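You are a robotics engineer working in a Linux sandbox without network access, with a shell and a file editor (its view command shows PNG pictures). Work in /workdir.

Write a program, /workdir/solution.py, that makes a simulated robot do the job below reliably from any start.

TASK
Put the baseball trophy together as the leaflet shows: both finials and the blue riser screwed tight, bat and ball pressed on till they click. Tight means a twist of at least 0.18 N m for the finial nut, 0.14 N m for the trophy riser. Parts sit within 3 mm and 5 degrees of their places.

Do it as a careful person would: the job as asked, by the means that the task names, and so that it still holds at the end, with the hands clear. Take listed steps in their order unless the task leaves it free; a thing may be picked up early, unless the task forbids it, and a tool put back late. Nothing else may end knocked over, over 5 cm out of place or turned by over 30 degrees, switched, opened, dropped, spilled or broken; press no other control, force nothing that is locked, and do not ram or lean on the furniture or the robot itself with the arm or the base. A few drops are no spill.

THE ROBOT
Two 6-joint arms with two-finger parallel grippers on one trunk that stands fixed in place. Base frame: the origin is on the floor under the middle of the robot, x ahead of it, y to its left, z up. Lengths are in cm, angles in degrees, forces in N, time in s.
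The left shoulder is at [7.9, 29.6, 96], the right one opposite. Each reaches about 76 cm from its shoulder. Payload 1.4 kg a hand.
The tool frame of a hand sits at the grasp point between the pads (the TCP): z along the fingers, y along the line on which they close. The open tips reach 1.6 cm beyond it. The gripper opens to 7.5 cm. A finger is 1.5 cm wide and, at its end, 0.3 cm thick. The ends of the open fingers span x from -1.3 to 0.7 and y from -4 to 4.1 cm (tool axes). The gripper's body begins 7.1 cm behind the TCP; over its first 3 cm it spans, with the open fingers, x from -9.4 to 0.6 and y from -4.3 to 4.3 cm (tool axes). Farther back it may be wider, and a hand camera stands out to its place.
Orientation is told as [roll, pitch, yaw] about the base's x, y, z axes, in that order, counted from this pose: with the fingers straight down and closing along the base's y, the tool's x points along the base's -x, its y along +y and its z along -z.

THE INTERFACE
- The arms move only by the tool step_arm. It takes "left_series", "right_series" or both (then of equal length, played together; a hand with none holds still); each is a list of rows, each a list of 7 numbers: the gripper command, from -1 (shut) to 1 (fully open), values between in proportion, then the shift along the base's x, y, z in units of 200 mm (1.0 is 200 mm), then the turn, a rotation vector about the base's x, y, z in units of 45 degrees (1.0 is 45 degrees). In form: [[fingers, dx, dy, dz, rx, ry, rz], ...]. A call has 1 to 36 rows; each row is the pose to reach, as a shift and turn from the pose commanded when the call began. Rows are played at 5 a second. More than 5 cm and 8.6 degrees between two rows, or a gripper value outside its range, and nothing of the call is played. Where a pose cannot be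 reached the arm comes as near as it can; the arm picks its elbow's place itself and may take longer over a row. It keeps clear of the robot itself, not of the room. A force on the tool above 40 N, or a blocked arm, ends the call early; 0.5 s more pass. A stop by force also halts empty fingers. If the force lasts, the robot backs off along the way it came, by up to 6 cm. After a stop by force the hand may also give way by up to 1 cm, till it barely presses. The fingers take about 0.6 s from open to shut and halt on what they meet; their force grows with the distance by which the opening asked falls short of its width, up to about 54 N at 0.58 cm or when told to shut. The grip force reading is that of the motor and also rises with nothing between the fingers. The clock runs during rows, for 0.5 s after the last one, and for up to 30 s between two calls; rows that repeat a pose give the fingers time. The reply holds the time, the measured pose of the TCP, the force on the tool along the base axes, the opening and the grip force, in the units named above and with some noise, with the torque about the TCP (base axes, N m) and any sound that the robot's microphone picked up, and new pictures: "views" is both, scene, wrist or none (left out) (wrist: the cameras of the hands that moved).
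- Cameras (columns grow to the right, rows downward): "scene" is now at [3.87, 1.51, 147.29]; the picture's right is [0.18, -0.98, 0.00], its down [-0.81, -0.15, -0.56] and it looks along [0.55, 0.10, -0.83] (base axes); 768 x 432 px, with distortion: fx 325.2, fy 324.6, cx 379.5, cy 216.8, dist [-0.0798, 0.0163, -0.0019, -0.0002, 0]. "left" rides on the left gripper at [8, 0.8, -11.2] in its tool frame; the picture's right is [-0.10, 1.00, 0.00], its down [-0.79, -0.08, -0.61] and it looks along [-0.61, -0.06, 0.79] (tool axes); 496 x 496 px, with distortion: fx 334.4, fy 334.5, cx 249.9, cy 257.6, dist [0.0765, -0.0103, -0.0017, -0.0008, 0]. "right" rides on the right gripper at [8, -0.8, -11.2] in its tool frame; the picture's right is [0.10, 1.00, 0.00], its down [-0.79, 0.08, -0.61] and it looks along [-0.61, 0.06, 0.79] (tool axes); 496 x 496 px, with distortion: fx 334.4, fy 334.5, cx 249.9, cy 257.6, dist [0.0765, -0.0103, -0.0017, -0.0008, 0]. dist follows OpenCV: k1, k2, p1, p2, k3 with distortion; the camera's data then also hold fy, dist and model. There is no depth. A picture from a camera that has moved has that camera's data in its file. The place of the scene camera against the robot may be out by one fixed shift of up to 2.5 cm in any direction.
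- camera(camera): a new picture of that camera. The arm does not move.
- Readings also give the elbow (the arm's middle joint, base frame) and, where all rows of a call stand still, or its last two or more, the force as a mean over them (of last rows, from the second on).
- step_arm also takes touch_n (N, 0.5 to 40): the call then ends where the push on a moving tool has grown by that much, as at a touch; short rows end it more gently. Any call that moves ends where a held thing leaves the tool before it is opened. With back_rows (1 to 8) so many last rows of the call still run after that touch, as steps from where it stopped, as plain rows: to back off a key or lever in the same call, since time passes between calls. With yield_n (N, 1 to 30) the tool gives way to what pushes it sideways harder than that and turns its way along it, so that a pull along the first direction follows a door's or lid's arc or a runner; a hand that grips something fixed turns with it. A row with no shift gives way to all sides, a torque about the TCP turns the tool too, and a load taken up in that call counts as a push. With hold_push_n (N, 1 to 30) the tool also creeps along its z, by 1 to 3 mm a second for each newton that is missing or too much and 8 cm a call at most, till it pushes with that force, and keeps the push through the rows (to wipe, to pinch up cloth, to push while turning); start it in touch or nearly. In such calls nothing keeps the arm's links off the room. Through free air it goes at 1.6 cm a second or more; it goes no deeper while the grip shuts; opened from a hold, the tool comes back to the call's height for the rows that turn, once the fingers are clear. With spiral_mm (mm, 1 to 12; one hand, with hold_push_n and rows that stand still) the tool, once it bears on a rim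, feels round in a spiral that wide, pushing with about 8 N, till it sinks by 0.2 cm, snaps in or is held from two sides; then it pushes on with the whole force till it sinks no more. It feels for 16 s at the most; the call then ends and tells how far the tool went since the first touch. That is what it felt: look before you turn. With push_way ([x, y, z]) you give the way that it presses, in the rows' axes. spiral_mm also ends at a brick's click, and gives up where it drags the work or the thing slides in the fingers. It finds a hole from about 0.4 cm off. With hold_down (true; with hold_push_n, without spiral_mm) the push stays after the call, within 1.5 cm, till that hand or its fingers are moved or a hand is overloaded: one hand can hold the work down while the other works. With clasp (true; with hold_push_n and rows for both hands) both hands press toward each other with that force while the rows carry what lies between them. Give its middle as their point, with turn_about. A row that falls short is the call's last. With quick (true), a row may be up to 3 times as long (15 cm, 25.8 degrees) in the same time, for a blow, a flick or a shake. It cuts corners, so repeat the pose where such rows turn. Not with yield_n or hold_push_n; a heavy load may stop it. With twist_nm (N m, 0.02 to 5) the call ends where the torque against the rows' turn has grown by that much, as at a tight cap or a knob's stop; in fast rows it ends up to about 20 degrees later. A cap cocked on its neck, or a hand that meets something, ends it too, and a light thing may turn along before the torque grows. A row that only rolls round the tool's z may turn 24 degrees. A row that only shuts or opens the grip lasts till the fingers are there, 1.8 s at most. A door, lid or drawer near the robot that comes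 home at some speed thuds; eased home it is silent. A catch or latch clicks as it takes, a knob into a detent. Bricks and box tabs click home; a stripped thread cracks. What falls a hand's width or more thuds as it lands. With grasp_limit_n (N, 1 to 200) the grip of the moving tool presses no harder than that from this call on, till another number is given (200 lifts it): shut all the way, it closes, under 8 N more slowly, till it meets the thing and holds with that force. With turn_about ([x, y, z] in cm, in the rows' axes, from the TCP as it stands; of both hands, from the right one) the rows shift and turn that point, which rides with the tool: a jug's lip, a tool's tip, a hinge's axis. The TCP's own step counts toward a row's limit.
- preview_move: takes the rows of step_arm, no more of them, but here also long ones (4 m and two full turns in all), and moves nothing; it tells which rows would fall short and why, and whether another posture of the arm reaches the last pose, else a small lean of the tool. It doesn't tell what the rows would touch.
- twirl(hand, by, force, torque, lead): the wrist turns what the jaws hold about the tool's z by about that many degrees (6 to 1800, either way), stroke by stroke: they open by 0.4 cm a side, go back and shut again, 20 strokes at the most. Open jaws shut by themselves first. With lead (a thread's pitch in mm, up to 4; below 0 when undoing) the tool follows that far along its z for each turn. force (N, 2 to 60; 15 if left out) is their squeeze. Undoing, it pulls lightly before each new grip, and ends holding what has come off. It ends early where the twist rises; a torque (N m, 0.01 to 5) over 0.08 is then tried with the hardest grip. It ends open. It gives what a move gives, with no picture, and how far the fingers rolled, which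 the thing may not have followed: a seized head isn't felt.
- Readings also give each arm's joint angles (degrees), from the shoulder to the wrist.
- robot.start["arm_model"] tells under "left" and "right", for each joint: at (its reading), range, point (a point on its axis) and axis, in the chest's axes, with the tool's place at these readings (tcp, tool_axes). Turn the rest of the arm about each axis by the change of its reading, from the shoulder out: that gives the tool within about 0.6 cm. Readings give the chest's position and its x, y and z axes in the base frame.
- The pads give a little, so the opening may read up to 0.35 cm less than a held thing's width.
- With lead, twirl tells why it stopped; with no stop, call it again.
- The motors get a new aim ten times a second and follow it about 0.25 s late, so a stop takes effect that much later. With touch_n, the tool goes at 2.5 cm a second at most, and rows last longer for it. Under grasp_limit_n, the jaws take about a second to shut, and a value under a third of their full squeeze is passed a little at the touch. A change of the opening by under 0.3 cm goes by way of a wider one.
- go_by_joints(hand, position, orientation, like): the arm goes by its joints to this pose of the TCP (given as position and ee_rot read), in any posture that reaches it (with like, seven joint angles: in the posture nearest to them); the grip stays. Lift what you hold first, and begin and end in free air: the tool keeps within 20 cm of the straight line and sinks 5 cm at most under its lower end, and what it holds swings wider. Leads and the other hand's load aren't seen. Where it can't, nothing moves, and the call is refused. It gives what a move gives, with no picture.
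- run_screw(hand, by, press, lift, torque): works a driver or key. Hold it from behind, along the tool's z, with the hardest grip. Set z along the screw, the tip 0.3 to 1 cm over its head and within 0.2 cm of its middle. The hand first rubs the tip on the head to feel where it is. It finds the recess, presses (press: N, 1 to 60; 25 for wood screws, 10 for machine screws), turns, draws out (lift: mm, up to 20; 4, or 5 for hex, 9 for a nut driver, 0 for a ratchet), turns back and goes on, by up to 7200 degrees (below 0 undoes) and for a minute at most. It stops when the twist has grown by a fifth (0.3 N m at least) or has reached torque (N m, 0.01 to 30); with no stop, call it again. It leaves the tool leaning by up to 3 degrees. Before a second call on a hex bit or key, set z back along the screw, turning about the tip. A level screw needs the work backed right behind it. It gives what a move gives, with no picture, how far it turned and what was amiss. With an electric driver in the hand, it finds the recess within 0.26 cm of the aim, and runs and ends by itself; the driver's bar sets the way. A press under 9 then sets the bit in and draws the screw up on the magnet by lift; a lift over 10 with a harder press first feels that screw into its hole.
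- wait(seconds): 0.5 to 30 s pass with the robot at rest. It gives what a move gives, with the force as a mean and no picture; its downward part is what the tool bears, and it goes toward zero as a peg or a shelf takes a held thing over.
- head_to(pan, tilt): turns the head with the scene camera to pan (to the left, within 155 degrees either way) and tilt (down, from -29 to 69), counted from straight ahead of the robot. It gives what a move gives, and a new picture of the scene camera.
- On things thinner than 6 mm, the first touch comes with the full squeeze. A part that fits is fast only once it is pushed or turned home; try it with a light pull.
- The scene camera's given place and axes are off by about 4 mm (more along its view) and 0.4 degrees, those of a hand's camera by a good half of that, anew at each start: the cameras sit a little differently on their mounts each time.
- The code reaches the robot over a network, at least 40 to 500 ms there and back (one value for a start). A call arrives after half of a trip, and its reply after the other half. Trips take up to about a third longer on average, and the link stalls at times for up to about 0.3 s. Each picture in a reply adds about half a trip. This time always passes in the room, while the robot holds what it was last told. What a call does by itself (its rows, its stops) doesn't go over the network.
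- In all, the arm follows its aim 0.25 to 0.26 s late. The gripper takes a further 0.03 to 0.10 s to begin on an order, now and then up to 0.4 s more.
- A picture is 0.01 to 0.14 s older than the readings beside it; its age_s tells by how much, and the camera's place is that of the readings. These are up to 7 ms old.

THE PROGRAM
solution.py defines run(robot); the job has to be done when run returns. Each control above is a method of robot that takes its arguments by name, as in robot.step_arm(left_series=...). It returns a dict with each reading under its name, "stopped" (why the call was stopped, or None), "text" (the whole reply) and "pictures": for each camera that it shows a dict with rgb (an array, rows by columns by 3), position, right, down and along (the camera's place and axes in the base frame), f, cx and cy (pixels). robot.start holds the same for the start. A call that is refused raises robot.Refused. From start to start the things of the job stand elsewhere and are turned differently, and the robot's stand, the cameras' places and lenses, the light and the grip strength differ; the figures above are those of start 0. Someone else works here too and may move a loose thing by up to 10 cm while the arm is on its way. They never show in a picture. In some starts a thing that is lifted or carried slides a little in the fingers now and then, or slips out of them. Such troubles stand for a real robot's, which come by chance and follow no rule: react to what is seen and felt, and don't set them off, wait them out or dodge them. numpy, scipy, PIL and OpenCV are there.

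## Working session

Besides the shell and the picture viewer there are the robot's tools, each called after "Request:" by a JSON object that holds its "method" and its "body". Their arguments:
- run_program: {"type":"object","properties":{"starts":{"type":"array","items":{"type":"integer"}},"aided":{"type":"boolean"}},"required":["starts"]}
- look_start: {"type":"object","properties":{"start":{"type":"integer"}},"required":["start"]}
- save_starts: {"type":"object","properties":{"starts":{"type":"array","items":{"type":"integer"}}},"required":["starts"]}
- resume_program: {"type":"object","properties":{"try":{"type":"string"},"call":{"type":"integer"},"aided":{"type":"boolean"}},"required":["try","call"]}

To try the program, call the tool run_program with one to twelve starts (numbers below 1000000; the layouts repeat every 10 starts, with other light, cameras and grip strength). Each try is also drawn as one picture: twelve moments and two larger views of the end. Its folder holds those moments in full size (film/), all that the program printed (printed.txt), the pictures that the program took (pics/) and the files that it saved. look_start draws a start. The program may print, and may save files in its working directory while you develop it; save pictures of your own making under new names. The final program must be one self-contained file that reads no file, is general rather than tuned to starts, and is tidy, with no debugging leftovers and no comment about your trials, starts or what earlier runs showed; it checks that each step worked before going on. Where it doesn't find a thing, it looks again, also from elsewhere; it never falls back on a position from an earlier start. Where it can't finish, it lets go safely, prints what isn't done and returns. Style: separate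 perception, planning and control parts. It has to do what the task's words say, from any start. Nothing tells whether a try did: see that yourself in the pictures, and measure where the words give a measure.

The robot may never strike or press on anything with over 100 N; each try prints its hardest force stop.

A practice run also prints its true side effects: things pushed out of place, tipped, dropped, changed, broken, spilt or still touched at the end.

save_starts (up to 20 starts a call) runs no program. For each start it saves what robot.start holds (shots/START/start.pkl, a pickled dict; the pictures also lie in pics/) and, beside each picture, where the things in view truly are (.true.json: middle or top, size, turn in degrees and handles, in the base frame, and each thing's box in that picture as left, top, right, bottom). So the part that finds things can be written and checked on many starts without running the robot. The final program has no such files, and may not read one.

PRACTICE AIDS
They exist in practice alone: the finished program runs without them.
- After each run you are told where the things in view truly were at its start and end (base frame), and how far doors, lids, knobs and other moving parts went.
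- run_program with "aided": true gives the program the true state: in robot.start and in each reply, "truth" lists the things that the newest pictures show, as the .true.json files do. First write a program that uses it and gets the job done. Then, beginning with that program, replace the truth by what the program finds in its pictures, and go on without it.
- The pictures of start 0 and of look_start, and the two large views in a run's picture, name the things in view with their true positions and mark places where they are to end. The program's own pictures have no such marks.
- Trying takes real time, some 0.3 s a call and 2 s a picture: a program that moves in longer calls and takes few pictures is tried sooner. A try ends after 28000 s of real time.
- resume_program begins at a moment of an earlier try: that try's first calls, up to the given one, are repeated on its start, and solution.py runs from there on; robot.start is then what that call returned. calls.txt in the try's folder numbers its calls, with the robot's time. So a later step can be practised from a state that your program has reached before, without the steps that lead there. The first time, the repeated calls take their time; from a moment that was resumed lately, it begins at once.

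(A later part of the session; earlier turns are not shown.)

```bash
cd /workdir && cat src/e_control.py src/g_job.py
```

```text
# ======================================================================================
# Control: soft joints with friction, moved to true poses
# ======================================================================================

FULL_OPENING = 7.5
MOST_ROWS = 36


class Link:
    """The robot, with its newest readings, and whether the last that a press fit was heard to do was to click home."""

    def __init__(self, robot):
        self.robot, self.reply, self.clicked = robot, robot.start, False

    def call(self, control, **arguments):
        try:
            self.reply = {**self.reply, **getattr(self.robot, control)(**arguments)}
        except self.robot.Refused as refusal:
            raise Trouble(f"{control} was refused: {refusal}") from refusal
        heard = " ".join(line for line in self.reply["text"].splitlines() if "heard" in line)
        for sound in re.findall("snap|click|pop", heard):
            self.clicked = sound != "pop"
        return self.reply


class Arm:
    """Moves one hand. A joint only moves once its command leads it by its play, so that lead is sent along."""

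    STIFFNESS = np.radians([80, 80, 80, 10, 10, 10]) * 100
    RUN_UP = np.array([0.8, 1.4, 1.4, 1.3, 1.1, 1.1])

    def __init__(self, link, side, calibration):
        self.link, self.side, self.calibration = link, side, calibration
        self.kinematics = KINEMATICS[side]
        self.lead = np.zeros(6)
        self.way = np.zeros(6)
        self.last_approach = np.ones(6)
        self.opening = FULL_OPENING

    @staticmethod
    def play(q):
        """The shoulder's play grows with the load that it bears."""
        return np.array([0.36, 0.72 + 1.15 * abs(np.sin(np.radians(q[1]))), 0.9, 0.88, 0.72, 0.75])

    def reading(self, name):
        return self.link.reply[f"{self.side}_{name}"]

    def read_tool(self):
        rotation = Rotation.from_euler("xyz", self.reading("ee_rot"), degrees=True).as_matrix()
        return pose(self.reading("position"), rotation @ FINGERS_DOWN)

    def read_joints(self):
        q = self.kinematics.joints(self.read_tool())
        return np.delete(self.reading("joint angles"), 2) if q is None else q

    def joints(self):
        return self.read_joints() + self.calibration.offsets(self.side)

    def tool(self):
        return self.kinematics.forward(self.joints())

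    def width(self):
        return self.reading("grip_width")

    def _play(self, commands, still, views, options):
        """Sends joint commands as rows, in as many calls as they need. Tells whether all were played."""
        poses = [self.kinematics.forward(commands[0])]
        for a, b in zip(commands, commands[1:]):
            step = difference(self.kinematics.forward(b), poses[-1])
            size = max(np.linalg.norm(step[:3]) / 4.5, np.linalg.norm(step[3:]) / 8.2)
            count = 1 + int(size / (3 if options.get("quick") else 1))
            poses += [self.kinematics.forward(a + (b - a) * k / count) for k in range(1, count + 1)]
        poses += poses[-1:] * still
        grip = self.opening / FULL_OPENING * 2 - 1
        for first in range(0, len(poses) - 1, MOST_ROWS):
            steps = [difference(p, poses[first]) for p in poses[first + 1:first + 1 + MOST_ROWS]]
            rows = [[grip, *map(float, step[:3] / 20), *map(float, step[3:] / 45)] for step in steps]
            reply = self.link.call("step_arm", **{f"{self.side}_series": rows}, **options,
                                   views=views if first + 1 + MOST_ROWS >= len(poses) else "none")
            if reply["stopped"] or "out of reach" in reply["text"]:
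                return False
        return True

    def follow(self, path, push=None, touching=False, still=1, views="none", **options):
        """Plays true joint angles, one set a row. push lists the force to exert at each. Tells if all were played."""
        began, offsets = self.read_joints(), self.calibration.offsets(self.side)
        commands, before, way = [began + self.lead], began, self.way
        for k, q in enumerate(path):
            goal = q - offsets
            moves = abs(goal - before) > 0.03
            way, before = np.where(moves, np.sign(goal - before), way), np.where(moves, goal, before)
            commands.append(before + way * self.play(q))
            if push is not None:
                commands[-1] = commands[-1] + np.degrees(self.kinematics.jacobian(q)[:3].T @ push[k]) / self.STIFFNESS
        played = self._play(commands, still + (len(path) == 0), views, options)
        ended = self.read_joints()
        kept = touching | (abs(ended - began) < 0.15) & (np.ptp(commands, axis=0) < 2 * self.play(ended) + 0.5)
        self._note(way, np.where(kept & played, commands[-1] - ended, way * self.play(ended)))
        return played

    def _note(self, way, lead):
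        """After a stop the command is where the joints are."""
        self.way, self.lead = (np.zeros(6), np.zeros(6)) if self.link.reply["stopped"] else (way, lead)

    def urge(self, change):
        """Moves the command on by so many degrees of each joint, whatever the hand is up against."""
        command = self.read_joints() + self.lead
        self._play([command + change * share for share in (0, 0.5, 1)], 1, "none", {})
        self._note(self.way, command + change - self.read_joints())

    def relax(self, push=0.0):
        """Takes the strain out of the joints, but for a push downward, so that the hand stays put as it lets go."""
        self.way = np.zeros(6)
        self.follow([self.joints()], push=[-UP * push], touching=True, still=2)

    def line(self, goal, pace=1.0, start=None):
        """Joint angles along the straight line to a pose, pace cm apart."""
        start = self.tool() if start is None else start
        step = difference(goal, start)
        count = 1 + int(max(np.linalg.norm(step[:3]) / pace, np.linalg.norm(step[3:]) / (2.5 * pace)))
        path = [self.kinematics.joints(nudged(start, step * k / count)) for k in range(1, count + 1)]
        if any(q is None for q in path):
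            raise Trouble(f"the {self.side} hand cannot reach there")
        return path

    def approach(self, goal, rise=1.5, **options):
        """Comes down to a pose from above with every joint in steady motion, which makes the end repeatable."""
        above = shifted(goal, UP * rise)
        lead_in = self.line(above, 1.5)
        down = np.array([lead_in[-1], *self.line(goal, 0.5, above)])
        travel = down[-1] - down[0]
        way = self.last_approach = np.where(travel + 0.33 + 0.18 * self.last_approach < 0, -1, 1)
        down -= np.linspace(1, 0, len(down))[:, None] * way * np.maximum(self.RUN_UP - abs(travel), 0)
        return self.follow([*lead_in[:-1], down[0], *down], still=2, **options)

    def settle(self, goal, within, rounds=3):
        """Approaches a pose till the hand is within that many cm of it, or rests on something just short of it."""
        height = np.inf
        for _ in range(rounds):
            self.approach(goal)
            miss = difference(self.tool(), goal)[:3]
            rests, height = miss[2] > 0 and abs(miss[2] - height) < 0.1, miss[2]
            if np.linalg.norm(miss * [1, 1, 0 if rests else 0.55]) < within:
                return

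    def set_fingers(self, opening, **options):
        self.opening = float(np.clip(opening, 0, FULL_OPENING))
        self.follow([], touching=True, **options)

    def look(self):
        self.follow([], touching=True, still=0, views="wrist")
        picture = self.link.reply["pictures"][self.side]
        view = View(picture, self.read_tool(), self.width())
        self.calibration.place(view, self.side, self.read_joints())
        return view


# ======================================================================================
# The job
# ======================================================================================

MISHAPS = (Trouble, ValueError, LookupError, RuntimeError, np.linalg.LinAlgError, cv2.error)


class Job:
    """Takes stock of the table before each action, and does the next thing that the leaflet needs."""

    TABLE_GUESS = 75.0
    MOST_ACTIONS, MOST_TROUBLES_IN_A_ROW, MOST_SECONDS = 70, 7, 3000
    ROUND_THE_BASE = ((10, 0), (4, 14), (4, -14))
    ROUND_AN_ARM = ((42, 60), (62, 40), (62, 8), (38, 20))

    def __init__(self, robot):
        self.link = Link(robot)
        self.calibration = Calibration(self.TABLE_GUESS)
        self.world = World(self.calibration)
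        self.planner = Planner(self.world)
        self.hands = {side: Hand(Arm(self.link, side, self.calibration), self.world, self.planner) for side in SIDES}
        self.worker, self.station, self.base_slides = None, None, 0
        self.done = 0

    def wanted(self):
        return [step.kind for step in LEAFLET[len(self.world.mounted):]]

    def hand(self, side):
        """A hand that is ready for work, with the other out of its way."""
        for other in self.hands.values():
            if other.side != side:
                other.park()
        if not self.hands[side].calibrated:
            self.hands[side].calibrate()
        return self.hands[side]

    def look_from_head(self, pan=0, tilt=55):
        view = View(self.link.call("head_to", pan=pan, tilt=tilt)["pictures"]["scene"])
        self.calibration.place(view, "scene")
        self.world.take_in(view, self.wanted())

    def take_stock(self):
        for hand in self.hands.values():
            hand.park()
        for pan in (0, 25, -25):
            try:
                return self.look_from_head(pan)
            except Trouble as trouble:
                print(trouble)
        raise Trouble("the table could not be made out")

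    def loose(self, kind):
        """The loose parts of a kind; if the head sees none, it and the hands look again from elsewhere."""
        def found():
            return [part for part in self.world.loose if part.kind == kind]

        for pan, tilt in ((20, 62), (-20, 62), (0, 55)):
            if not found():
                self.look_from_head(pan, tilt)
        base, other = self.world.trophy()[0].position, (set(SIDES) - {self.worker}).pop()
        looks = [(self.worker, base[:2] + shift) for shift in self.ROUND_THE_BASE]
        looks += [(side, (x, y * SIDES[side])) for side in (self.worker, other) for x, y in self.ROUND_AN_ARM]
        for side, place in looks:
            if not found():
                self.hand(side).look_round(np.r_[place, self.world.table()], self.wanted())
        if not found():
            self.world.phantoms.clear()
            raise Trouble(f"no {kind} can be found")
        return found()

    def relay(self, part, keep_off=None):
        plan = self.planner.relay(part, self.worker, keep_off)
        if plan is not None:
            hand = self.hand(plan[0].side)
            hand.pick(plan[0])
            hand.put_down(plan[1])
        return plan is not None

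    def slide(self, body, shifts):
        """Drags a block, or first clears a part out of its way."""
        plan = self.planner.slide(body, shifts, self.worker)
        if plan is None:
            return False
        if plan.blockers:
            return any(self.relay(part, plan.swept) for part in plan.blockers)
        hand = self.hand(plan.hold.side)
        hand.slide(plan)
        if body is self.world.base:
            self.base_slides += 1
            hand.calibrate((0,))
        return True

    def bring_base(self):
        if self.station is None:
            self.worker, self.station = self.planner.station()
        if not self.planner.can_screw(self.worker, min(-1 + 0.8 * self.base_slides, 1.5)):
            base = self.world.trophy()[0]
            if not self.slide(base, [(self.station - base.position) * [1, 1, 0]]):
                self.station = None
                raise Trouble("the base can't be brought within reach")
            return True
        return False

    def bring_nearer(self, parts):
        """Moves one of the parts to where the working hand can take it, or else clears a neighbour away."""
        kinematics = KINEMATICS[self.worker]
        parts = sorted(parts, key=lambda part: kinematics.distance(part.position))
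        if any(self.relay(part) for part in parts):
            return
        part = parts[0]
        if part.kind == "slab":
            inward = [KINEMATICS[side].bearing(part.position) + 180 for side in SIDES]
            shifts = [length * direction(yaw + off) for length in (14, 9) for off in (0, 25, -25) for yaw in inward]
            if self.slide(part, shifts):
                return
        neighbours = [other for other in self.world.loose
                      if other is not part and part.clearance(other.corners()).min() < 7]
        if not any(self.relay(other, part.corners()) for other in neighbours):
            self.hand(nearer_side(part.position)).look_round(part.middle(), self.wanted())
            raise Trouble(f"the {part.kind} can't be taken hold of")

    def act(self):
        """Does one thing toward the next step of the leaflet."""
        step, world = LEAFLET[self.done], self.world
        self.take_stock()
        if len(world.mounted) == self.done:
            if not any(hand.calibrated for hand in self.hands.values()):
                self.hand(nearer_side(world.trophy()[0].position))
                return
            if self.done == 0 and (self.bring_base() or any(map(self.relay, self.planner.hemmed_in()))):
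                return
            parts = self.loose(step.kind)
            hold = self.planner.direct_hold(self.worker, parts, step)
            if hold is None:
                return self.bring_nearer(parts)
            hand = self.hand(self.worker)
            hand.pick(hold)
            hand.mount(step)
        self.fasten(step)
        self.done += 1

    def fasten(self, step):
        """Makes sure that the part is on its seat, and screws it tight or presses it home where that is still to do."""
        hand = self.hand(self.worker)
        gap = hand.gap_under(step)
        if gap is None:
            self.world.mounted.pop()
            raise Trouble(f"the {step.kind} is not on its seat")
        if step.twist:
            hand.screw(step)
            gap = hand.gap_under(step)
        for _ in range(3):
            if step.kind in PRESSED and not self.link.clicked:
                hand.press_again()
                gap = hand.gap_under(step)
        if gap is None or gap > 0.35:
            raise Trouble(f"the {step.kind} is not down on its seat")
        if step.kind in PRESSED and not self.link.clicked:
            print(f"the {step.kind} is down, but was not heard to click")
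        print(f"the {step.kind} is on, {max(gap, 0):.2f} cm from home by the camera")

    def make_safe(self):
        """Sets down whatever a hand holds and lifts the hands clear."""
        for hand in self.hands.values():
            try:
                hand.check_hold()
                if hand.hold is not None:
                    hand.put_down(self.planner.spots(hand.hold.part, self.worker))
                elif hand.arm.opening < 1:
                    hand.let_go(hand.arm.width() + 1.8, 4.5)
            except MISHAPS as trouble:
                print(trouble)

    def run(self):
        troubles = 0
        for _ in range(self.MOST_ACTIONS):
            late = self.link.reply["clock"] > self.MOST_SECONDS
            if self.done == len(LEAFLET) or troubles == self.MOST_TROUBLES_IN_A_ROW or late:
                break
            try:
                self.act()
                troubles = 0
            except MISHAPS as trouble:
                print(trouble)
                troubles += 1
                self.make_safe()
        for hand in self.hands.values():
            try:
                hand.park()
            except MISHAPS as trouble:
                print(trouble)
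        left = [step.kind for step in LEAFLET[self.done:]]
        print(f"not done: {', '.join(left)}" if left else "the trophy is put together")


def run(robot):
    Job(robot).run()
```

```bash
cd /workdir && cat src/f_hand.py
```

```text
class Hand:
    """The skills of one hand. Each raises Trouble where it doesn't work out."""

    STROKE = 222.0
    STROKE_FORCE = {"finial": 13, "riser": 10}
    NUT_OPENING = {"finial": 4.65, "riser": 5.1}

    def __init__(self, arm, world, planner):
        self.arm, self.side, self.world, self.planner = arm, arm.side, world, planner
        self.hold, self.grip, self.taken_from, self.view = None, None, None, None
        self.calibrated = False

    # ---- moving and looking

    def points(self):
        points = hand_points(max(self.arm.opening, self.arm.width()))
        return points if self.hold is None else np.vstack([points, apply(self.grip, PART_SKIN[self.hold.part.kind])])

    def check_hold(self):
        if self.hold is not None and self.arm.width() < min(0.25, self.hold.grip.width / 2):
            kind, self.hold = self.hold.part.kind, None
            raise Trouble(f"the {kind} slipped out of the fingers")

    def travel(self, goal):
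        for _ in range(3):
            played = self.arm.follow(self.planner.route(self.side, self.arm.tool(), goal, self.points()))
            if not played:
                self.arm.follow([], touching=True, still=2)
            self.check_hold()
            if played or np.linalg.norm(difference(goal, self.arm.tool())[:3]) < 2:
                return
        raise Trouble(f"the {self.side} arm was held up on its way")

    def rise(self, height):
        goal = self.planner.over(self.side, self.arm.tool(), height)
        for _ in range(2):
            self.arm.follow(self.arm.line(goal, 1.2))
            self.check_hold()
            if difference(goal, self.arm.tool())[2] < 0.8:
                return

    def park(self):
        sign = SIDES[self.side]
        goal = pose([22, 52 * sign, 99], hand_rotation(50 * sign, 10))
        if np.linalg.norm(difference(goal, self.arm.tool())[:3]) > 5:
            self.travel(goal)

    def sight(self):
        """Looks at the trophy and at what the hand holds. Returns the tool's pose in the base's frame."""
        self.view = self.arm.look()
        self.check_hold()
        if self.hold is None:
            return self.world.sight(self.view, calibrated=self.calibrated)
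        self.grip = self.world.measure_grip(self.view, self.hold.part, self.grip)
        return self.world.sight(self.view, self.hold.part, self.grip)

    def face(self, target, turned, **options):
        """Takes the open hand to where its camera sees a point. Tells whether there is such a place."""
        tool = self.planner.viewpoint(self.side, target, turned, **options)
        if tool is not None:
            self.arm.opening = FULL_OPENING
            self.travel(tool)
        return tool is not None

    def calibrate(self, turns=(0, 35, -35)):
        """Learns how the hand and the base truly stand, by looking at the trophy from several sides."""
        looks = 0
        for turned in turns:
            if self.face(self.world.trophy()[0].position + UP * 6, turned):
                self.sight()
                looks += 1
        self.calibrated = self.calibrated or looks > 0

    def look_round(self, target, wanted):
        if self.face(target, 0, distances=(40, 34)):
            self.world.take_in(self.arm.look(), wanted)

    def gap_under(self, step):
        """How high the part that was mounted last stands over its seat; None if no look shows it there."""
        seat, sighted = apply(self.world.calibration.base(), step.seat), False
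        for turned in (None, 30, -30):
            if np.linalg.norm(self.arm.tool()[:3, 3] - seat) < 18 if turned is None else self.face(seat, turned):
                with contextlib.suppress(Trouble):
                    self.sight()
                    sighted, gap = True, self.world.gap_under(self.view, self.world.mounted[-1][0], step.seat)
                    if gap is not None:
                        return gap
        if not sighted:
            raise Trouble("the trophy is not where it was")
        return None

    # ---- taking and leaving

    def _aim(self, hold):
        """The pose of the grasp, by a new look at the part."""
        if hold.part in self.world.trophy():
            within_base = inverse(self.world.base.pose) @ hold.part.pose @ hold.relative
            return self.arm.tool() @ inverse(self.sight()) @ within_base
        self.world.locate(self.arm.look(), hold.part)
        return hold.part.pose @ hold.relative

    def take(self, hold):
        arm, part, grip = self.arm, hold.part, hold.grip
        with self.planner.trying(part.pose @ hold.relative):
            arm.opening = grip.spread
            self.travel(hover_pose(part.pose @ hold.relative, hold.rise))
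            goal = self._aim(hold)
            if np.linalg.norm(difference(hover_pose(goal, hold.rise), arm.tool())[:2]) > 0.8:
                arm.follow(arm.line(hover_pose(goal, hold.rise)))
            arm.approach(shifted(goal, UP * 1.3))
            try:
                goal = self._aim(hold)
                arm.settle(goal, 0.17 if grip.width < 1 else 0.3)
                arm.set_fingers(0, grasp_limit_n=grip.force, still=3)
                if abs(arm.width() - grip.width) > max(0.3, 0.12 * grip.width):
                    raise Trouble(f"the fingers shut to {arm.width()} cm instead of holding the {part.kind}")
            except Trouble:
                self.let_go(grip.spread, hold.rise)
                raise
        self.grip = inverse(arm.tool()) @ goal @ inverse(hold.relative)
        self.grip[1, 3] *= not part.upright() or grip.width == SLAB_END_GRIP.width

    def pick(self, hold):
        """Lifts a part a little and looks at it. If it has slid far in the fingers, it is put back."""
        self.take(hold)
        self.hold, self.taken_from, taken = hold, hold.part.pose.copy(), self.grip
        self.world.loose.remove(hold.part)
        self.rise(2.5)
        self._review_grip()
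        if self.grip[2, 3] - taken[2, 3] > hold.grip.slack:
            self._set_down(self.taken_from)
            raise Trouble(f"the {hold.part.kind} slid in the fingers")

    def let_go(self, opening, rise, push=0.0):
        self.hold = None
        self.arm.relax(push)
        self.arm.set_fingers(opening)
        self.rise(rise)

    def _review_grip(self):
        with contextlib.suppress(Trouble):
            self.grip = self.world.measure_grip(self.arm.look(), self.hold.part, self.grip)
        self.check_hold()

    def _set_down(self, where):
        hold, goal = self.hold, shifted(where, -UP * 0.4) @ inverse(self.grip)
        self.arm.approach(goal, 2.0, touching=True)
        if self.arm.tool()[2, 3] > goal[2, 3] + 0.45:
            self.arm.follow(self.arm.line(shifted(self.arm.tool(), -UP * 0.6), 0.3), touching=True)
        hold.part.pose = where
        self.let_go(hold.grip.width + 1.8, hold.rise)
        self.world.loose.append(hold.part)

    def put_down(self, spots):
        """Sets the held part down at the first spot that the hand can reach, or else back where it was."""
        hold = self.hold
        ways = [(self.grip, True), (inverse(hold.relative), True)] + [(self.grip, False)] * (hold.part.kind in LYING)
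        landings = (self.planner.landing(hold, grip, spots, upright)[1] for grip, upright in ways)
        where = next((where for where in landings if where is not None), self.taken_from)
        self.travel(self.planner.over(self.side, where @ inverse(self.grip), 3))
        self._review_grip()
        self._set_down(where)
        if where is self.taken_from:
            raise Trouble(f"there is no other place for the {hold.part.kind}")

    def slide(self, plan):
        """Drags the base by its peg, or the slab by its end."""
        arm, body = self.arm, plan.hold.part
        self.take(plan.hold)
        began = arm.tool()
        goal = shifted(began, plan.shift + UP * 0.2)
        path = arm.line(goal, 0.8)
        drag = unit(plan.shift) * (6.0 if body is self.world.base else 1.0)
        arm.follow(path, push=[drag * min(1, (k + 1) / 3) for k in range(len(path))], touching=True)
        for _ in range(3):
            short = difference(goal, arm.tool())[:3] @ unit(plan.shift)
            if short < 0.5 or arm.link.reply["stopped"] or arm.width() < 0.25:
                break
            arm.urge((path[-1] - arm.joints()) * min(1, 2 / short))
        body.pose = shifted(body.pose, difference(arm.tool(), began)[:3] * [1, 1, 0])
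        if body is self.world.base:
            self.world.calibration.loosen_base(1.5, 6, body.pose)
        self.let_go(plan.hold.grip.spread, plan.hold.rise + 1)

    # ---- mounting

    def _miss(self, seen, seat):
        """How far the held part's hole is from its seat (of two, the farther sideways and the higher), and its tilt."""
        now = seen @ self.grip
        holes = [[ROD_X, 0, 0], [-ROD_X, 0, 0]] if self.hold.part.kind == "slab" else [[0, 0, 0]]
        off = apply(now, holes) - apply(seat, holes)
        return np.linalg.norm(off[:, :2], axis=1).max(), off[:, 2].max(), angle_between(now[:3, 2], UP)

    def _goal(self, seen, seat, height):
        """The pose of the tool, as the arm reckons, that puts the held part so high over its seat."""
        return self.arm.tool() @ inverse(seen) @ shifted(seat, UP * height) @ inverse(self.grip)

    def _line_up(self, seen, seat, pin):
        """Brings the held part right over its peg or rod. Returns the last sight of the tool."""
        for look in range(7):
            aside, height, tilt = self._miss(seen, seat)
            if aside < 0.08 + 0.02 * look and pin + 0.1 < height < pin + 1.2 and tilt < 1.3 + 0.3 * look:
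                break
            self.arm.approach(self._goal(seen, seat, pin + (0.6 if height < pin + 1.9 and aside < 0.6 else 1.3)))
            seen = self.sight()
        return seen

    def _enter(self, seat, step):
        """Lowers the held part on its pin, and tries beside that place while it only comes to rest on top.
        A press fit is pressed till it clicks. Returns the last sight of the tool."""
        misses, seen, pin = [], self.sight(), step.pin
        for _ in range(8):
            aim = shifted(seat, likeliest_aim(misses))
            seen = self._line_up(seen, aim, pin)
            self.arm.follow(self.arm.line(self._goal(seen, aim, pin - 0.9), 0.3), touching=True, still=2)
            seen = self.sight()
            aside, height, _ = self._miss(seen, seat)
            if height < pin - 0.3 and aside < 0.4:
                if step.kind not in PRESSED or self._press(23) or self._miss(self.sight(), seat)[1] < 0.25:
                    return seen
            if height > pin - 0.3 or aside < 0.4:
                misses.append((seen @ self.grip - seat)[:2, 3])
            self.rise(1.5)
            seen = self.sight()
        raise Trouble(f"the {step.kind} did not go on")

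    def _lower(self, seen, seat):
        """Lets a part down the rods that it has entered."""
        for _ in range(4):
            height = self._miss(seen, seat)[1]
            if height < 0.25:
                return
            self.arm.follow(self.arm.line(self._goal(seen, seat, 3 if height > 5 else -0.4), 0.6), touching=True)
            seen = self.sight()

    def _press(self, most):
        """Presses the held part on its peg, harder and harder till it clicks. Tells whether it did."""
        arm, q = self.arm, self.arm.joints()
        for force in range(7, most + 1, 4):
            push = [-UP * (force - 2), -UP * force]
            if arm.link.clicked or not arm.follow([q] * 2, push=push, touching=True, still=2):
                break
        return arm.link.clicked

    def mount(self, step):
        """Puts the held part on its pin and lets it go. If it slips out there, it may have dropped on by itself."""
        hold, world = self.hold, self.world
        seat = self.planner.seat_pose(hold, self.grip, step)[1]
        if seat is None:
            raise Trouble(f"the {step.kind} can't be brought to its seat as it is held")
        world.calibration.loosen_base(0.2, 0.7)
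        self.arm.link.clicked = False
        with self.planner.trying(world.calibration.base() @ seat @ inverse(self.grip)):
            self.travel(world.calibration.base() @ shifted(seat, UP * (step.pin + 2.6)) @ inverse(self.grip))
            try:
                seen = self._enter(seat, step)
                if step.kind not in PRESSED and not step.twist:
                    self._lower(seen, seat)
            except Trouble as trouble:
                if self.hold is not None:
                    height = (inverse(world.calibration.base()) @ self.arm.tool() @ self.grip)[2, 3] - seat[2, 3]
                    self.rise(max(step.pin + 2 - height, 1.5))
                    raise
                print(trouble)
        world.mounted.append((hold.part, seat))
        self.let_go(hold.grip.width + 1.6, hold.rise, push=2.0 if step.kind in PRESSED else 0.0)

    def press_again(self):
        """Takes hold of the part that stands on its peg and presses it home."""
        holds = self.planner.holds(self.side, self.world.trophy()[-1])
        if not holds:
            raise Trouble("the part on the peg can't be taken hold of")
        self.take(holds[0])
        self._press(31)
        self.let_go(holds[0].grip.width + 1.6, holds[0].rise, push=2.0)

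    # ---- screwing

    def _upright(self, foot, yaw):
        """The upright hand round a nut that stands on foot."""
        return pinch_pose(foot, foot[2] + 0.55, self.arm.kinematics.bearing(foot) + yaw, 0)

    def _circle(self, foot, start, angles, sink=0.0):
        poses = [flat_pose(foot - UP * sink * (k + 1) / len(angles), angle) @ pose(-foot) @ start
                 for k, angle in enumerate(angles)]
        path = [self.arm.kinematics.joints(p) for p in poses]
        if any(q is None for q in path):
            raise Trouble("the nut is out of reach")
        return path

    def _turn_open_hand(self, foot, yaw, last=()):
        goal = self._upright(foot, yaw)
        now = wrapped(heading(self.arm.tool()[:, 1]) - 90 - self.arm.kinematics.bearing(foot))
        first = last[0] if last else 0
        angles = first + (now - yaw - first) * np.linspace(1, 0, 3 + int(abs(now - yaw) / 20))[1:] ** 1.3
        self.arm.follow(self._circle(foot, goal, [*angles, *last]), quick=True)

    def _find_nut(self, step):
        """Where the fingers should go for the nut, as the arm reckons, and how high it stands over its seat."""
        seat = apply(self.arm.tool() @ inverse(self.sight()), step.seat)
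        gap = self.world.gap_under(self.view, self.world.mounted[-1][0], step.seat)
        gap = self.world.mounted[-1][1][2, 3] - step.seat[2] if gap is None else float(np.clip(gap, 0, step.pin))
        self.world.note_gap(step.seat, gap)
        return seat + UP * 0.4 * gap, gap

    def _grip_nut(self, step, force):
        for still in (0, 2):
            self.arm.set_fingers(0, grasp_limit_n=force, still=still)
            if abs(self.arm.width() - GRIPS[step.kind].width) < 0.45:
                return
        raise Trouble(f"the fingers missed the {step.kind}")

    def _twist(self):
        return self.arm.reading("moment")[2]

    def _tighten(self, step, foot):
        """Turns the nut slowly in a hard grip. Tells whether it bore its twist, with some to spare."""
        arm, idle, twists, tight = self.arm, [], [0.0, 0.0], False
        self._turn_open_hand(foot, 20, last=(14, 14, 12, 10, 8, 6))
        for change in np.diff(self._circle(foot, arm.tool(), [0, -2, -4, -6]), axis=0):
            arm.urge(change)
            idle.append(self._twist())
        self._grip_nut(step, 45)
        for change in np.diff(self._circle(foot, arm.tool(), np.arange(0, -45, -2)), axis=0):
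            arm.urge(change)
            twists.append(self._twist() - np.mean(idle))
            tight = np.median(twists[-3:]) > step.twist + 0.1 or twists[-1] > step.twist + 0.22
            if tight:
                break
        arm.relax()
        arm.set_fingers(self.NUT_OPENING[step.kind])
        return tight

    def _stroke(self, step, foot, push):
        """Turns the nut in a light grip, which slips before it can strain the thread. Tells whether it went hard."""
        self._turn_open_hand(foot, self.STROKE / 2)
        goal = self._upright(foot, self.STROKE / 2)
        if abs(difference(goal, self.arm.tool())[2]) > 0.4:
            self.arm.approach(goal, 0.8)
        self._grip_nut(step, self.STROKE_FORCE[step.kind])
        share = np.linspace(0, 1, 16)[1:]
        path = self._circle(foot, self.arm.tool(), -self.STROKE * share, PITCH * self.STROKE / 360)
        pushes = -UP * push * np.sin(np.pi * share)[:, None]
        self.arm.follow(path, push=pushes, touching=True, twist_nm=0.15, quick=True)
        hard = bool(self.arm.link.reply["stopped"])
        self.arm.set_fingers(self.NUT_OPENING[step.kind], still=0)
        return hard

    def screw(self, step):
        """Runs a nut down stroke by stroke and tightens it, till it has borne its twist in two grips in a row."""
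        arm = self.arm
        arm.opening = self.NUT_OPENING[step.kind]
        self.world.note_gap(step.seat, THREAD_LENGTH)
        self.travel(shifted(self._upright(apply(self.world.calibration.base(), step.seat), 70), UP * 4.8))
        foot, gap = self._find_nut(step)
        try:
            arm.approach(shifted(self._upright(foot, 70), UP * 1.5))
            foot, gap = self._find_nut(step)
            arm.approach(self._upright(foot, 70))
            for stroke in range(24):
                hard = self._stroke(step, foot, 3.0 if gap > THREAD_LENGTH - 0.15 else 0.0)
                if hard or stroke % 4 == 3:
                    foot, gap = self._find_nut(step)
                if (hard or stroke > 11 and stroke % 2) and gap < 0.3 and any(
                        self._tighten(step, foot) for _ in range(1 + hard)) and self._tighten(step, foot):
                    self.world.note_gap(step.seat, 0.0)
                    return
        finally:
            self.let_go(self.NUT_OPENING[step.kind], 4.8)
        raise Trouble(f"the {step.kind} does not come tight")
```

```bash
cd /workdir && cat tools/t25.py; echo ------; cat tools/t24.py | head -70; echo -----; cat tools/fake.py | head -120; ls runs | tail -30
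```

```text
import numpy as np,pickle
np.set_printoptions(precision=2,suppress=True,linewidth=200)
d=np.load('/tmp/g.npz'); B,O,U=d['B'],d['O'],d['U']; used=pickle.load(open('/tmp/used.pkl','rb'))
def f(P,w,idx):
    c=np.array([w[0],w[1],w[2]]); dist=np.linalg.norm(np.maximum(P[:,idx]-c,0),axis=-1)
    return (dist-w[3:3+len(idx)]).min(1)
rng=np.random.default_rng(0)
for idx in ([1,2],[1,2,4],[0,1,2,4],[0,1,2,3,4],[0,1,2,3,4,5]):
    w=np.r_[8,33,98,np.ones(len(idx))*12.]
    def cost(w):
        t=np.percentile(f(B,w,idx),98.5); return np.mean(1/(1+np.exp((f(O,w,idx)-t)*2)))
    best=cost(w)
    for it in range(1500):
        v=w+rng.normal(size=len(w))*rng.choice([.3,1,3])*(rng.random(len(w))<.5); c=cost(v)
        if c<best: best,w=c,v
    t=np.percentile(f(B,w,idx),98.5); w[3:]+=t
    print(idx,w,'lost',round(best,3),'boundary',np.percentile(f(B,w,idx),[5,25,50,75,95,99,100]),'used below',(f(U,w,idx)<0).sum(),(f(U,w,idx)<1).sum(),len(U))
for k in np.argsort(f(U,w,idx))[:40:2]: print(used[k][:3],used[k][3][:3,3],f(U,w,idx)[k].round(1))
------
import runpy
g=runpy.run_path('/workdir/tools/t22.py',run_name='x'); globals().update(g)
from scipy.optimize import minimize
PTS=np.array([[-4.4,0,-24],[-4.4,0,-16.6],[-4.4,0,-7],[8.7,0,-12],[0,0,0]])
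def pts(s,p):
    K=KINEMATICS[s]; e,a,b,_=K.links(K.joints(p)); P=np.vstack([apply(p,PTS),a,e,K.root]); P[:,1]*=K.sign; return P
B=np.array([pts(s,p) for s,p,w in bad if 'body' in w]); O=np.array([pts(s,p) for s,p in ok[::5]])
used=[]
for f in sorted(glob.glob('/workdir/runs/02[458]*/log.pkl')):
    for n,c,k,r in pickle.load(open(f,'rb'))['calls']:
        if c=='step_arm':
            side='left' if 'left_series' in k else 'right'
            used.append((f[14:25],n,side,KINEMATICS[side].forward(np.delete(r[side+'_joint angles'],2))))
U=np.array([pts(s,p) for _,_,s,p in used if KINEMATICS[s].joints(p) is not None]); used=[u for u in used if KINEMATICS[u[2]].joints(u[3]) is not None]
np.savez('/tmp/g.npz',B=B,O=O,U=U); pickle.dump(used,open('/tmp/used.pkl','wb'))
-----
"""dry run of the job's logic on a kinematic robot with true perception"""
exec(open('/workdir/tools/dev.py').read())
import os
L=int(sys.argv[1]); VERB=len(sys.argv)>2
PIC={s%10:sorted(glob.glob(f'/workdir/runs/021_start{s}/pics/*scene.png'))[-1] for s in (20,21,22,23,25,26,27,28)}
PIC[9]='/workdir/shots/9/pics/000_scene.png'; PIC[4]='/workdir/shots/24/pics/000_scene.png'
for f in glob.glob('/workdir/tools/parked/*.png'): PIC[int(os.path.basename(f)[0])]=f
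T=true_bodies(L); T=[b for k,b in enumerate(T) if not any(o.kind==b.kind and np.linalg.norm(o.position-b.position)<1 for o in T[:k])]; BASE=[b for b in T if b.kind=='base'][0]
_p=json.load(open(PIC[L][:-4]+'.json')); _p['rgb']=cv2.imread(PIC[L])[...,::-1].copy(); v=View(_p); cal=Calibration(74.); W0=World(cal); cal.place(v,'scene'); W0.take_in(v,[st.kind for st in LEAFLET])
v.pose=shifted(v.pose,BASE.position-W0.trophy()[0].position); GROUND=Ground(Survey(v,74.),[BASE]+[b for b in T if b is not BASE]); EYE=v.pose[:3,3]
MOUNTED=[]
class Fake:
    class Refused(Exception): pass
    def __init__(s):
        st=pickle.load(open(f'/workdir/shots/{L}/start.pkl','rb')); s.clock=0; s.q={}; s.cmd={}; s.w={}; s.held={}; s.turned=0; s.calls=0; s.pics=0; s.worst=(9,'')
        for side in SIDES:
            t=pose(st[side+'_position'],Rotation.from_euler('xyz',st[side+'_ee_rot'],degrees=True).as_matrix()@FINGERS_DOWN)
            s.q[side]=KINEMATICS[side].joints(t); s.cmd[side]=t; s.w[side]=7.5; s.held[side]=None
        s.start=s.reply()
    def tool(s,side): return KINEMATICS[side].forward(s.q[side])
    def reply(s,stopped=None,text=''):
        r=dict(clock=s.clock,stopped=stopped,text=text,pictures={k:None for k in ('left','right','scene')})
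        for side in SIDES:
            t=s.tool(side); r[side+'_position']=list(t[:3,3]); r[side+'_ee_rot']=list(Rotation.from_matrix(t[:3,:3]@FINGERS_DOWN).as_euler('xyz',degrees=True))
            r[side+'_grip_width']=s.w[side]; r[side+'_moment']=[0,0,max(0,s.turned-2400)*.016 if s.held[side] else 0]; r[side+'_joint angles']=list(np.insert(s.q[side],2,0))
        return r
    def head_to(s,pan,tilt): s.clock+=2; s.pics+=1; return s.reply()
    def step_arm(s,left_series=None,right_series=None,**o):
        side='left' if left_series else 'right'; rows=np.array(left_series or right_series); K=KINEMATICS[side]; c0=s.cmd[side]; s.calls+=1
        assert 1<=len(rows)<=36; prev=np.zeros(7); text=''; stopped=None; s.clock+=1.0+.2*len(rows); s.pics+=o.get('views','none')!='none'
        if 'spiral_mm' in o:
            b,g=s.held[side]; base_z=(inverse(BASE.pose)@b.pose)[2,3]; st=LEAFLET[len(MOUNTED)]
            d=min(8.3,base_z-st.seat[2]-(.65 if st.twist else 0)); s.cmd[side]=shifted(s.tool(side),-UP*d); s.q[side]=K.joints(s.cmd[side]); b.pose=s.tool(side)@g; s.clock+=10
            return s.reply()
        for r in rows:
            k=3 if o.get('quick') else 1
            if np.linalg.norm(r[1:4]-prev[1:4])*20>5*k or np.linalg.norm(turn_of(turn(r[4:]*45)@turn(prev[4:]*45).T))>8.6*k: raise s.Refused('row too long')
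            prev=r; c=nudged(c0,np.r_[r[1:4]*20,r[4:]*45]); q=K.joints(c)
            if q is None or K.margin(c)<0: text='out of reach'; print('   !! out of reach',side,c[:3,3],q); break
            s.cmd[side]=c; p=Arm.play(q); old=s.tool(side); s.q[side]=np.clip(s.q[side],q-p,q+p); t=s.tool(side); want=(r[0]+1)*3.75
            if s.held[side] and want>s.w[side]+.2:
                b,g=s.held[side]; s.held[side]=None
                if b is not BASE and b not in MOUNTED:
                    st=LEAFLET[len(MOUNTED)]; loc=inverse(BASE.pose)@b.pose
                    if np.linalg.norm(loc[:3,3]-st.seat)<2.5: b.pose=BASE.pose@flat_pose(st.seat,heading(loc[:,0])); MOUNTED.append(b); s.turned=0
                    else:
                        if abs(b.position[2]-74)>.7: print('   !! dropped',b.kind,b.position)
                        b.pose=flat_pose([*b.position[:2],74],heading(b.pose[:,0]))
            if not s.held[side]:
                s.w[side]=want
                if want<.1:
                    pad=apply(t,PAD); b=min(T,key=lambda b:b.clearance(pad[None])[0]+.01*np.linalg.norm(b.middle()-pad))
                    if b.clearance(pad[None])[0]<.3:
                        s.held[side]=(b,inverse(t)@b.pose); s.w[side]=GRIPS[b.kind].width
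                        if b.kind=='slab' and np.linalg.norm((pad-b.position)[:2])>4: s.w[side]=5.1
            else:
                b,g=s.held[side]
                if b in MOUNTED:
                    s.turned-=difference(t,old)[5]
                    if s.turned>2400 and 'twist_nm' in o: stopped='twist'; break
                elif b is BASE or s.w[side]==5.1: b.pose=shifted(b.pose,difference(t,old)[:3]*[1,1,0])
                else:
                    b.pose=t@g; st=LEAFLET[len(MOUNTED)]; loc=inverse(BASE.pose)@b.pose
                    if np.linalg.norm(loc[:3,3]-st.seat)<.5 and b.kind in('bat','ball'): text='heard: snap'
                    if np.linalg.norm(loc[:3,3]-st.seat)<1.5 and b.kind in('bat','ball'): s.n=getattr(s,'n',0)+1
            pts=apply(t,hand_points(s.w[side])); hb=s.held[side][0] if s.held[side] else None
            for b in T:
                if b is not hb:
                    d=b.clearance(pts).min()
                    if d<.05 and not(b.kind=='riser' and b in MOUNTED and hb is None) and np.linalg.norm((apply(t,PAD)-b.position)[:2])>1: s.hits.add((b.kind,len(MOUNTED),hb.kind if hb else None))
                    if hb is not None and hb not in MOUNTED and b is not BASE and b not in MOUNTED and min(b.clearance(hb.corners()).min(),hb.clearance(b.corners()).min())<.05: s.hits.add((b.kind,len(MOUNTED),'by '+hb.kind))
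            if pts[:,2].min()<73.8: s.hits.add(('table',len(MOUNTED),hb.kind if hb else None))
            if on_grid(GROUND.tall,pts).min()==0: s.hits.add(('tall',len(MOUNTED)))
            if on_grid(GROUND.low,pts[pts[:,2]<79]).min(initial=1)==0: s.hits.add(('low',len(MOUNTED)))
        return s.reply(stopped,text)
R=Fake(); R.hits=set()
class FV:
    def __init__(s,p,tool=None,opening=None): s.t=tool; s.mount=tool
View=FV; Calibration.place=lambda *a:None
def take_in(W,view,wanted):
    W.base=W.base or Body('base',pose()); W.calibration.state[30]=74; W.calibration.loosen_base(0,0,BASE.pose); W.ground=GROUND; W.eye=EYE
    W.loose=[Body(b.kind,b.pose.copy()) for b in T if b is not BASE and b not in MOUNTED]
def sight(W,view,part=None,grip=None,calibrated=True): W.calibration.loosen_base(0,0,BASE.pose); W.trophy(); return inverse(BASE.pose)@view.t
World.take_in=take_in; World.sight=sight; World.locate=lambda *a,**k:None; World.gap_under=lambda W,v,p,seat:max(0,.6-R.turned/3600) if p.kind in('finial','riser') else 0.
World.measure_grip=lambda W,view,part,grip:[h[1] for h in R.held.values() if h][0]
def wrap(cls,name,fmt):
    f=getattr(cls,name)
    def g(s,*a,**k):
        t=time.process_time(); r=f(s,*a,**k); dt=time.process_time()-t; m=fmt(s,a,r)
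        if m and (cls is not Planner or VERB or dt>2): print(f'  {R.clock:5.0f} {name} {m}'+(f' [{dt:.1f}s]' if cls is Planner else ''))
        return r
    setattr(cls,name,g)
wrap(Hand,'pick',lambda s,a,r:f'{s.side} {a[0].part.kind} {a[0].part.position[:2].round()} lean {a[0].lean} ease {a[0].ease:.1f}')
wrap(Hand,'put_down',lambda s,a,r:f'{s.world.loose[-1].position[:2].round()}')
wrap(Hand,'slide',lambda s,a,r:f'{s.side} {a[0].hold.part.kind} by {a[0].shift[:2].round()} to {a[0].hold.part.position[:2].round()} lean {a[0].hold.lean}')
for n in ('station','slide','relay','direct_hold'): wrap(Planner,n,lambda s,a,r:str(r)[:50] if isinstance(r,tuple) and isinstance(r[0],str) else 'ok' if r else 'none')
_print=print
def print(*a):
    if 'is on,' not in str(a[0]): _print(*a)
Job.MOST_ACTIONS=int(os.environ.get('N',24)); t=time.process_time(); print('=== layout',L); J=Job(R); J.run()
print(f'  clock {R.clock:.0f} calls {R.calls} pics {R.pics} cpu {time.process_time()-t:.0f} hits {R.hits}')

if J.done<8: print('base',BASE.position[:2],heading(BASE.pose[:,0]),[(b.kind,b.position[:2].round()) for b in T if b not in MOUNTED])
025_start51
025_start52
025_start53
025_start54
025_start55
025_start56
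025_start57
025_start58
025_start59
026_start41
026_start42
026_start45
026_start46
026_start47
026_start48
027_start60
027_start61
027_start62
027_start63
027_start64
027_start65
027_start66
027_start67
027_start68
027_start69
028_start61
028_start64
028_start65
029_start41
029_start42
```

```bash
cd /workdir && cat tools/trace.py; cat tools/build.py; cat tools/sub.py; ls runs/029*/ runs/027_start65 runs/028_start65 | head -50
```

```text
# ---- test harness: watchdog and trace
import os, pickle, sys, threading, time, traceback
np.set_printoptions(precision=2, suppress=True, linewidth=220)
_LIMIT, _MOST_TROUBLES = 3000, 8
_T0 = time.time()
_timer = threading.Timer(_LIMIT + 400, lambda: os._exit(3)); _timer.daemon = True; _timer.start()
_S = dict(calls=0, truth={}, job=None, troubles=0, fit=None, pic=None)
_LOG, _CALLS = [], []
_KIND = {'trophy base': 'base', 'trophy column': 'column', 'marble slab': 'slab', 'little bat': 'bat', 'finial nut': 'finial', 'trophy riser': 'riser', 'trophy ball': 'ball'}
_F = open('trace.txt', 'w')
class _Stop(BaseException): pass
def _t(*a):
    job = _S['job']
    print(f"{_S['calls']:4d} {job.link.reply['clock'] if job else 0:6.1f}", *a, file=_F, flush=True)
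_call = Link.call
def _traced_call(self, control, **k):
    if time.time() - _T0 > _LIMIT: raise _Stop('time')
    r = _call(self, control, **k); _S['calls'] += 1
    new = control == 'head_to' or k.get('views', 'none') != 'none'
    if new:
        _S['pic'] = _S['calls']; _S['truth'] = [t for t in r.get('truth') or [] if t['name'] in _KIND]
    side = 'left' if 'left_series' in k else 'right'
    _CALLS.append((_S['calls'], control, {a: b for a, b in k.items()}, {a: b for a, b in r.items() if a not in ('pictures', 'arm_model')}))
    if r['stopped'] or 'heard' in r['text'] or 'out of reach' in r['text']:
        _t('   !', r['stopped'] or '', ' '.join(l for l in r['text'].splitlines() if 'heard' in l or 'out of reach' in l)[:200], 'F', r[side + '_force'], 'M', r[side + '_moment'])
    return r
Link.call = _traced_call
def _true(kind, near):
    c = [t for t in _S['truth'] if _KIND[t['name']] == kind]
    return min(c, key=lambda t: np.linalg.norm(np.array(t['centre']) - near)) if c else None
def _err(b):
    t = _true(b.kind, b.middle())
    return '?' if t is None else f"{np.array(t['centre'][:2]) - b.middle()[:2]}" + (f" tilt {t['tilt']}" if t.get('tilt', 0) > 3 else '')
_fit = fit
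def fit(views, bodies, unknowns, *a, **k):
    s = _fit(views, bodies, unknowns, *a, **k); _S.setdefault('sup', []).append(round(mean_support(s), 2)); return s
def _wrap(cls, name, after=None, before=None):
    f = getattr(cls, name)
    def g(s, *a, **k):
        if before: _t(before(s, *a))
        if cls is World: _S['sup'] = []
        t0 = time.process_time(); r = None
        try: r = f(s, *a, **k)
        except Trouble as e:
            if cls is World: _t(f'   {name} FAILED', _S['sup'])
            raise
        finally:
            if cls is World and a and isinstance(a[0], View):
                held = [x for x in a[1:2] if isinstance(x, Body)]
                if name == 'measure_grip' and r is not None: a[1].pose = a[0].tool() @ r
                _LOG.append(dict(pic=_S['pic'], what=name, side=a[0].source[0], pose=a[0].pose.copy(), mount=a[0].mount, opening=a[0].opening, truth=_S['truth'], part=[(b.kind, b.pose.copy()) for b in held],
                                 trophy=[(b.kind, b.pose.copy()) for b in ([s.base] + [m[0] for m in s.mounted] if s.base else [])], loose=[(b.kind, b.pose.copy()) for b in s.loose], state=s.calibration.state.copy()))
        if after:
            try: _t(after(s, r, *a), *([f'[{time.process_time() - t0:.1f}s]'] if time.process_time() - t0 > 2 else []))
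            except Exception as e: _t('trace error', name, repr(e))
        return r
    setattr(cls, name, g)
def _g(grip): return f'{grip[:3, 3]} axis {grip[:3, 2]}'
_wrap(World, 'take_in', lambda s, r, v, w: f"  stock table {s.table():.2f} base {s.base.position[:2]} {heading(s.base.pose[:, 0]):.0f} e{_err(s.trophy()[0])} {_S['sup']} " + ' '.join(f"{b.kind[:3]}{'' if b.upright() else 'LYING'}{b.position[:2].round()}e{_err(b)}" for b in s.loose) + (' MISSING' if len(s.loose) < len(w) else ''))
_wrap(World, 'measure_grip', lambda s, r, v, p, g: f"   grip {_g(r)} moved {difference(r, g)[:3]} {angle_between(r[:3, 2], g[:3, 2]):.1f} {_S['sup']}")
_wrap(World, 'sight', lambda s, r, v, *a: f"   sight {_S['sup']} base e{_err(s.trophy()[0])} table {s.table():.2f} off {s.calibration.offsets(v.source[0])}")
_wrap(World, 'locate', lambda s, r, v, p: f"   locate {p.kind} {p.position} e{_err(p)} {_S['sup']}")
_wrap(World, 'gap_under', lambda s, r, v, p, seat: f"   gap {r if r is None else round(r, 2)} {_S['sup']} true {(_true(p.kind, p.middle()) or {}).get('foot_top_z', [99])[0] - 74 - seat[2]:.1f} tilt {(_true(p.kind, p.middle()) or {}).get('tilt')}")
_wrap(Planner, 'station', lambda s, r: f'station {r}')
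_wrap(Hand, 'take', lambda s, r, h: f"  taken width {s.arm.width()} grip {_g(s.grip)}", lambda s, h: f"TAKE {s.side} {h.part.kind} {h.part.position[:2]} lean {h.lean} ease {h.ease:.1f} spread {h.grip.spread}")
_wrap(Hand, 'put_down', lambda s, r, p: f"  put {s.world.loose[-1].position}", lambda s, p: 'PUT DOWN')
_wrap(Hand, 'slide', lambda s, r, p: f"  slid to {p.hold.part.position}", lambda s, p: f'SLIDE {p.hold.part.kind} by {p.shift}')
_wrap(Hand, 'mount', None, lambda s, st: f'MOUNT {st.kind}')
_wrap(Hand, 'screw', None, lambda s, st: f'SCREW {st.kind}')
_wrap(Hand, 'calibrate', None, lambda s, *a: f'CALIBRATE {s.side}')
def _true_miss(s, seat):
    b = _true('base', np.zeros(3)); p = _true(s.hold.part.kind, s.arm.tool()[:3, 3])
    if b is None or p is None: return ''
    yaw = heading(s.world.base.pose[:, 0]); yaw += wrapped(b['yaw'] - yaw, 180)
    return f"true {(np.array(p['centre']) - [*b['centre'][:2], 74]) @ turn(UP * yaw) - seat[:3, 3] - UP * Body(s.hold.part.kind, pose()).middle()[2]} tilt {p.get('tilt')}"
_wrap(Hand, '_miss', lambda s, r, seen, seat: f"  miss {(seen @ s.grip)[:3, 3] - seat[:3, 3]} {r[2]:.1f} {_true_miss(s, seat)}")
_wrap(Hand, '_press', lambda s, r, *a: f"  pressed {s.arm.link.clicked} F {s.arm.reading('force')}")
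_wrap(Hand, '_enter', lambda s, r, *a: '  entered')
_wrap(Hand, '_line_up', lambda s, r, *a: '  lined up')
_wrap(Hand, 'press_again', None, lambda s: 'PRESS AGAIN')
_wrap(Hand, '_grip_nut', lambda s, r, st, f: f"   nut {f} width {s.arm.width()} at {apply(s.arm.tool(), PAD)} M {s.arm.reading('moment')}")
_wrap(Hand, '_find_nut', lambda s, r, st: f"  seat {r[0]}")
_wrap(Hand, '_tighten', lambda s, r, *a: f"  tighten {r} {np.array([c[3][s.side + '_moment'][2] for c in _CALLS[_S['mark']:]])}", lambda s, *a: _S.update(mark=len(_CALLS)) or '  tighten')
_wrap(Arm, 'settle', lambda s, r, goal, *a: f'   settled {difference(s.tool(), goal)}')
_act = Job.act
_UNTIL = 99
def _traced_act(self):
    if self.done >= _UNTIL: raise _Stop('far enough')
    try: _act(self)
    except Trouble as e:
        _t('TROUBLE', e); _S['troubles'] += 1
        if _S['troubles'] >= _MOST_TROUBLES: raise _Stop('troubles')
        raise
    except Exception:
        _t(traceback.format_exc()); raise
Job.act = _traced_act
_HOOKS = []
def run(robot):
    job = _S['job'] = Job(robot)
    for h in _HOOKS: h(job)
    try: job.run()
    except _Stop as e: print('harness stop:', e)
    finally:
        _t('END done', job.done, f'real {time.time() - _T0:.0f} cpu {time.process_time():.0f}')
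        pickle.dump(dict(log=_LOG, calls=_CALLS), open('log.pkl', 'wb'))
import glob,sys
fs=sorted(glob.glob('/workdir/src/[a-z]_*.py'))+['/workdir/'+a for a in sys.argv[1:]]
s=''.join(open(f).read() for f in fs)
compile(s,'solution.py','exec'); open('/workdir/solution.py','w').write(s); print(len(s.split('\n')),'lines')
def sub(f, *pairs):
    p=f'/workdir/src/{f}.py'; s=open(p).read()
    for a,b in pairs:
        assert s.count(a)==1,(f,s.count(a),a)
        s=s.replace(a,b)
    open(p,'w').write(s)
runs/027_start65:
calls.txt
film
film.png
pics
printed.txt
solution.py

runs/028_start65:
calls.txt
film
film.png
log.pkl
pics
printed.txt
solution.py
trace.txt

runs/029_start41/:
calls.txt
film
film.png
pics
printed.txt
probe.pkl
solution.py

runs/029_start42/:
calls.txt
film
film.png
pics
printed.txt
probe.pkl
solution.py
```

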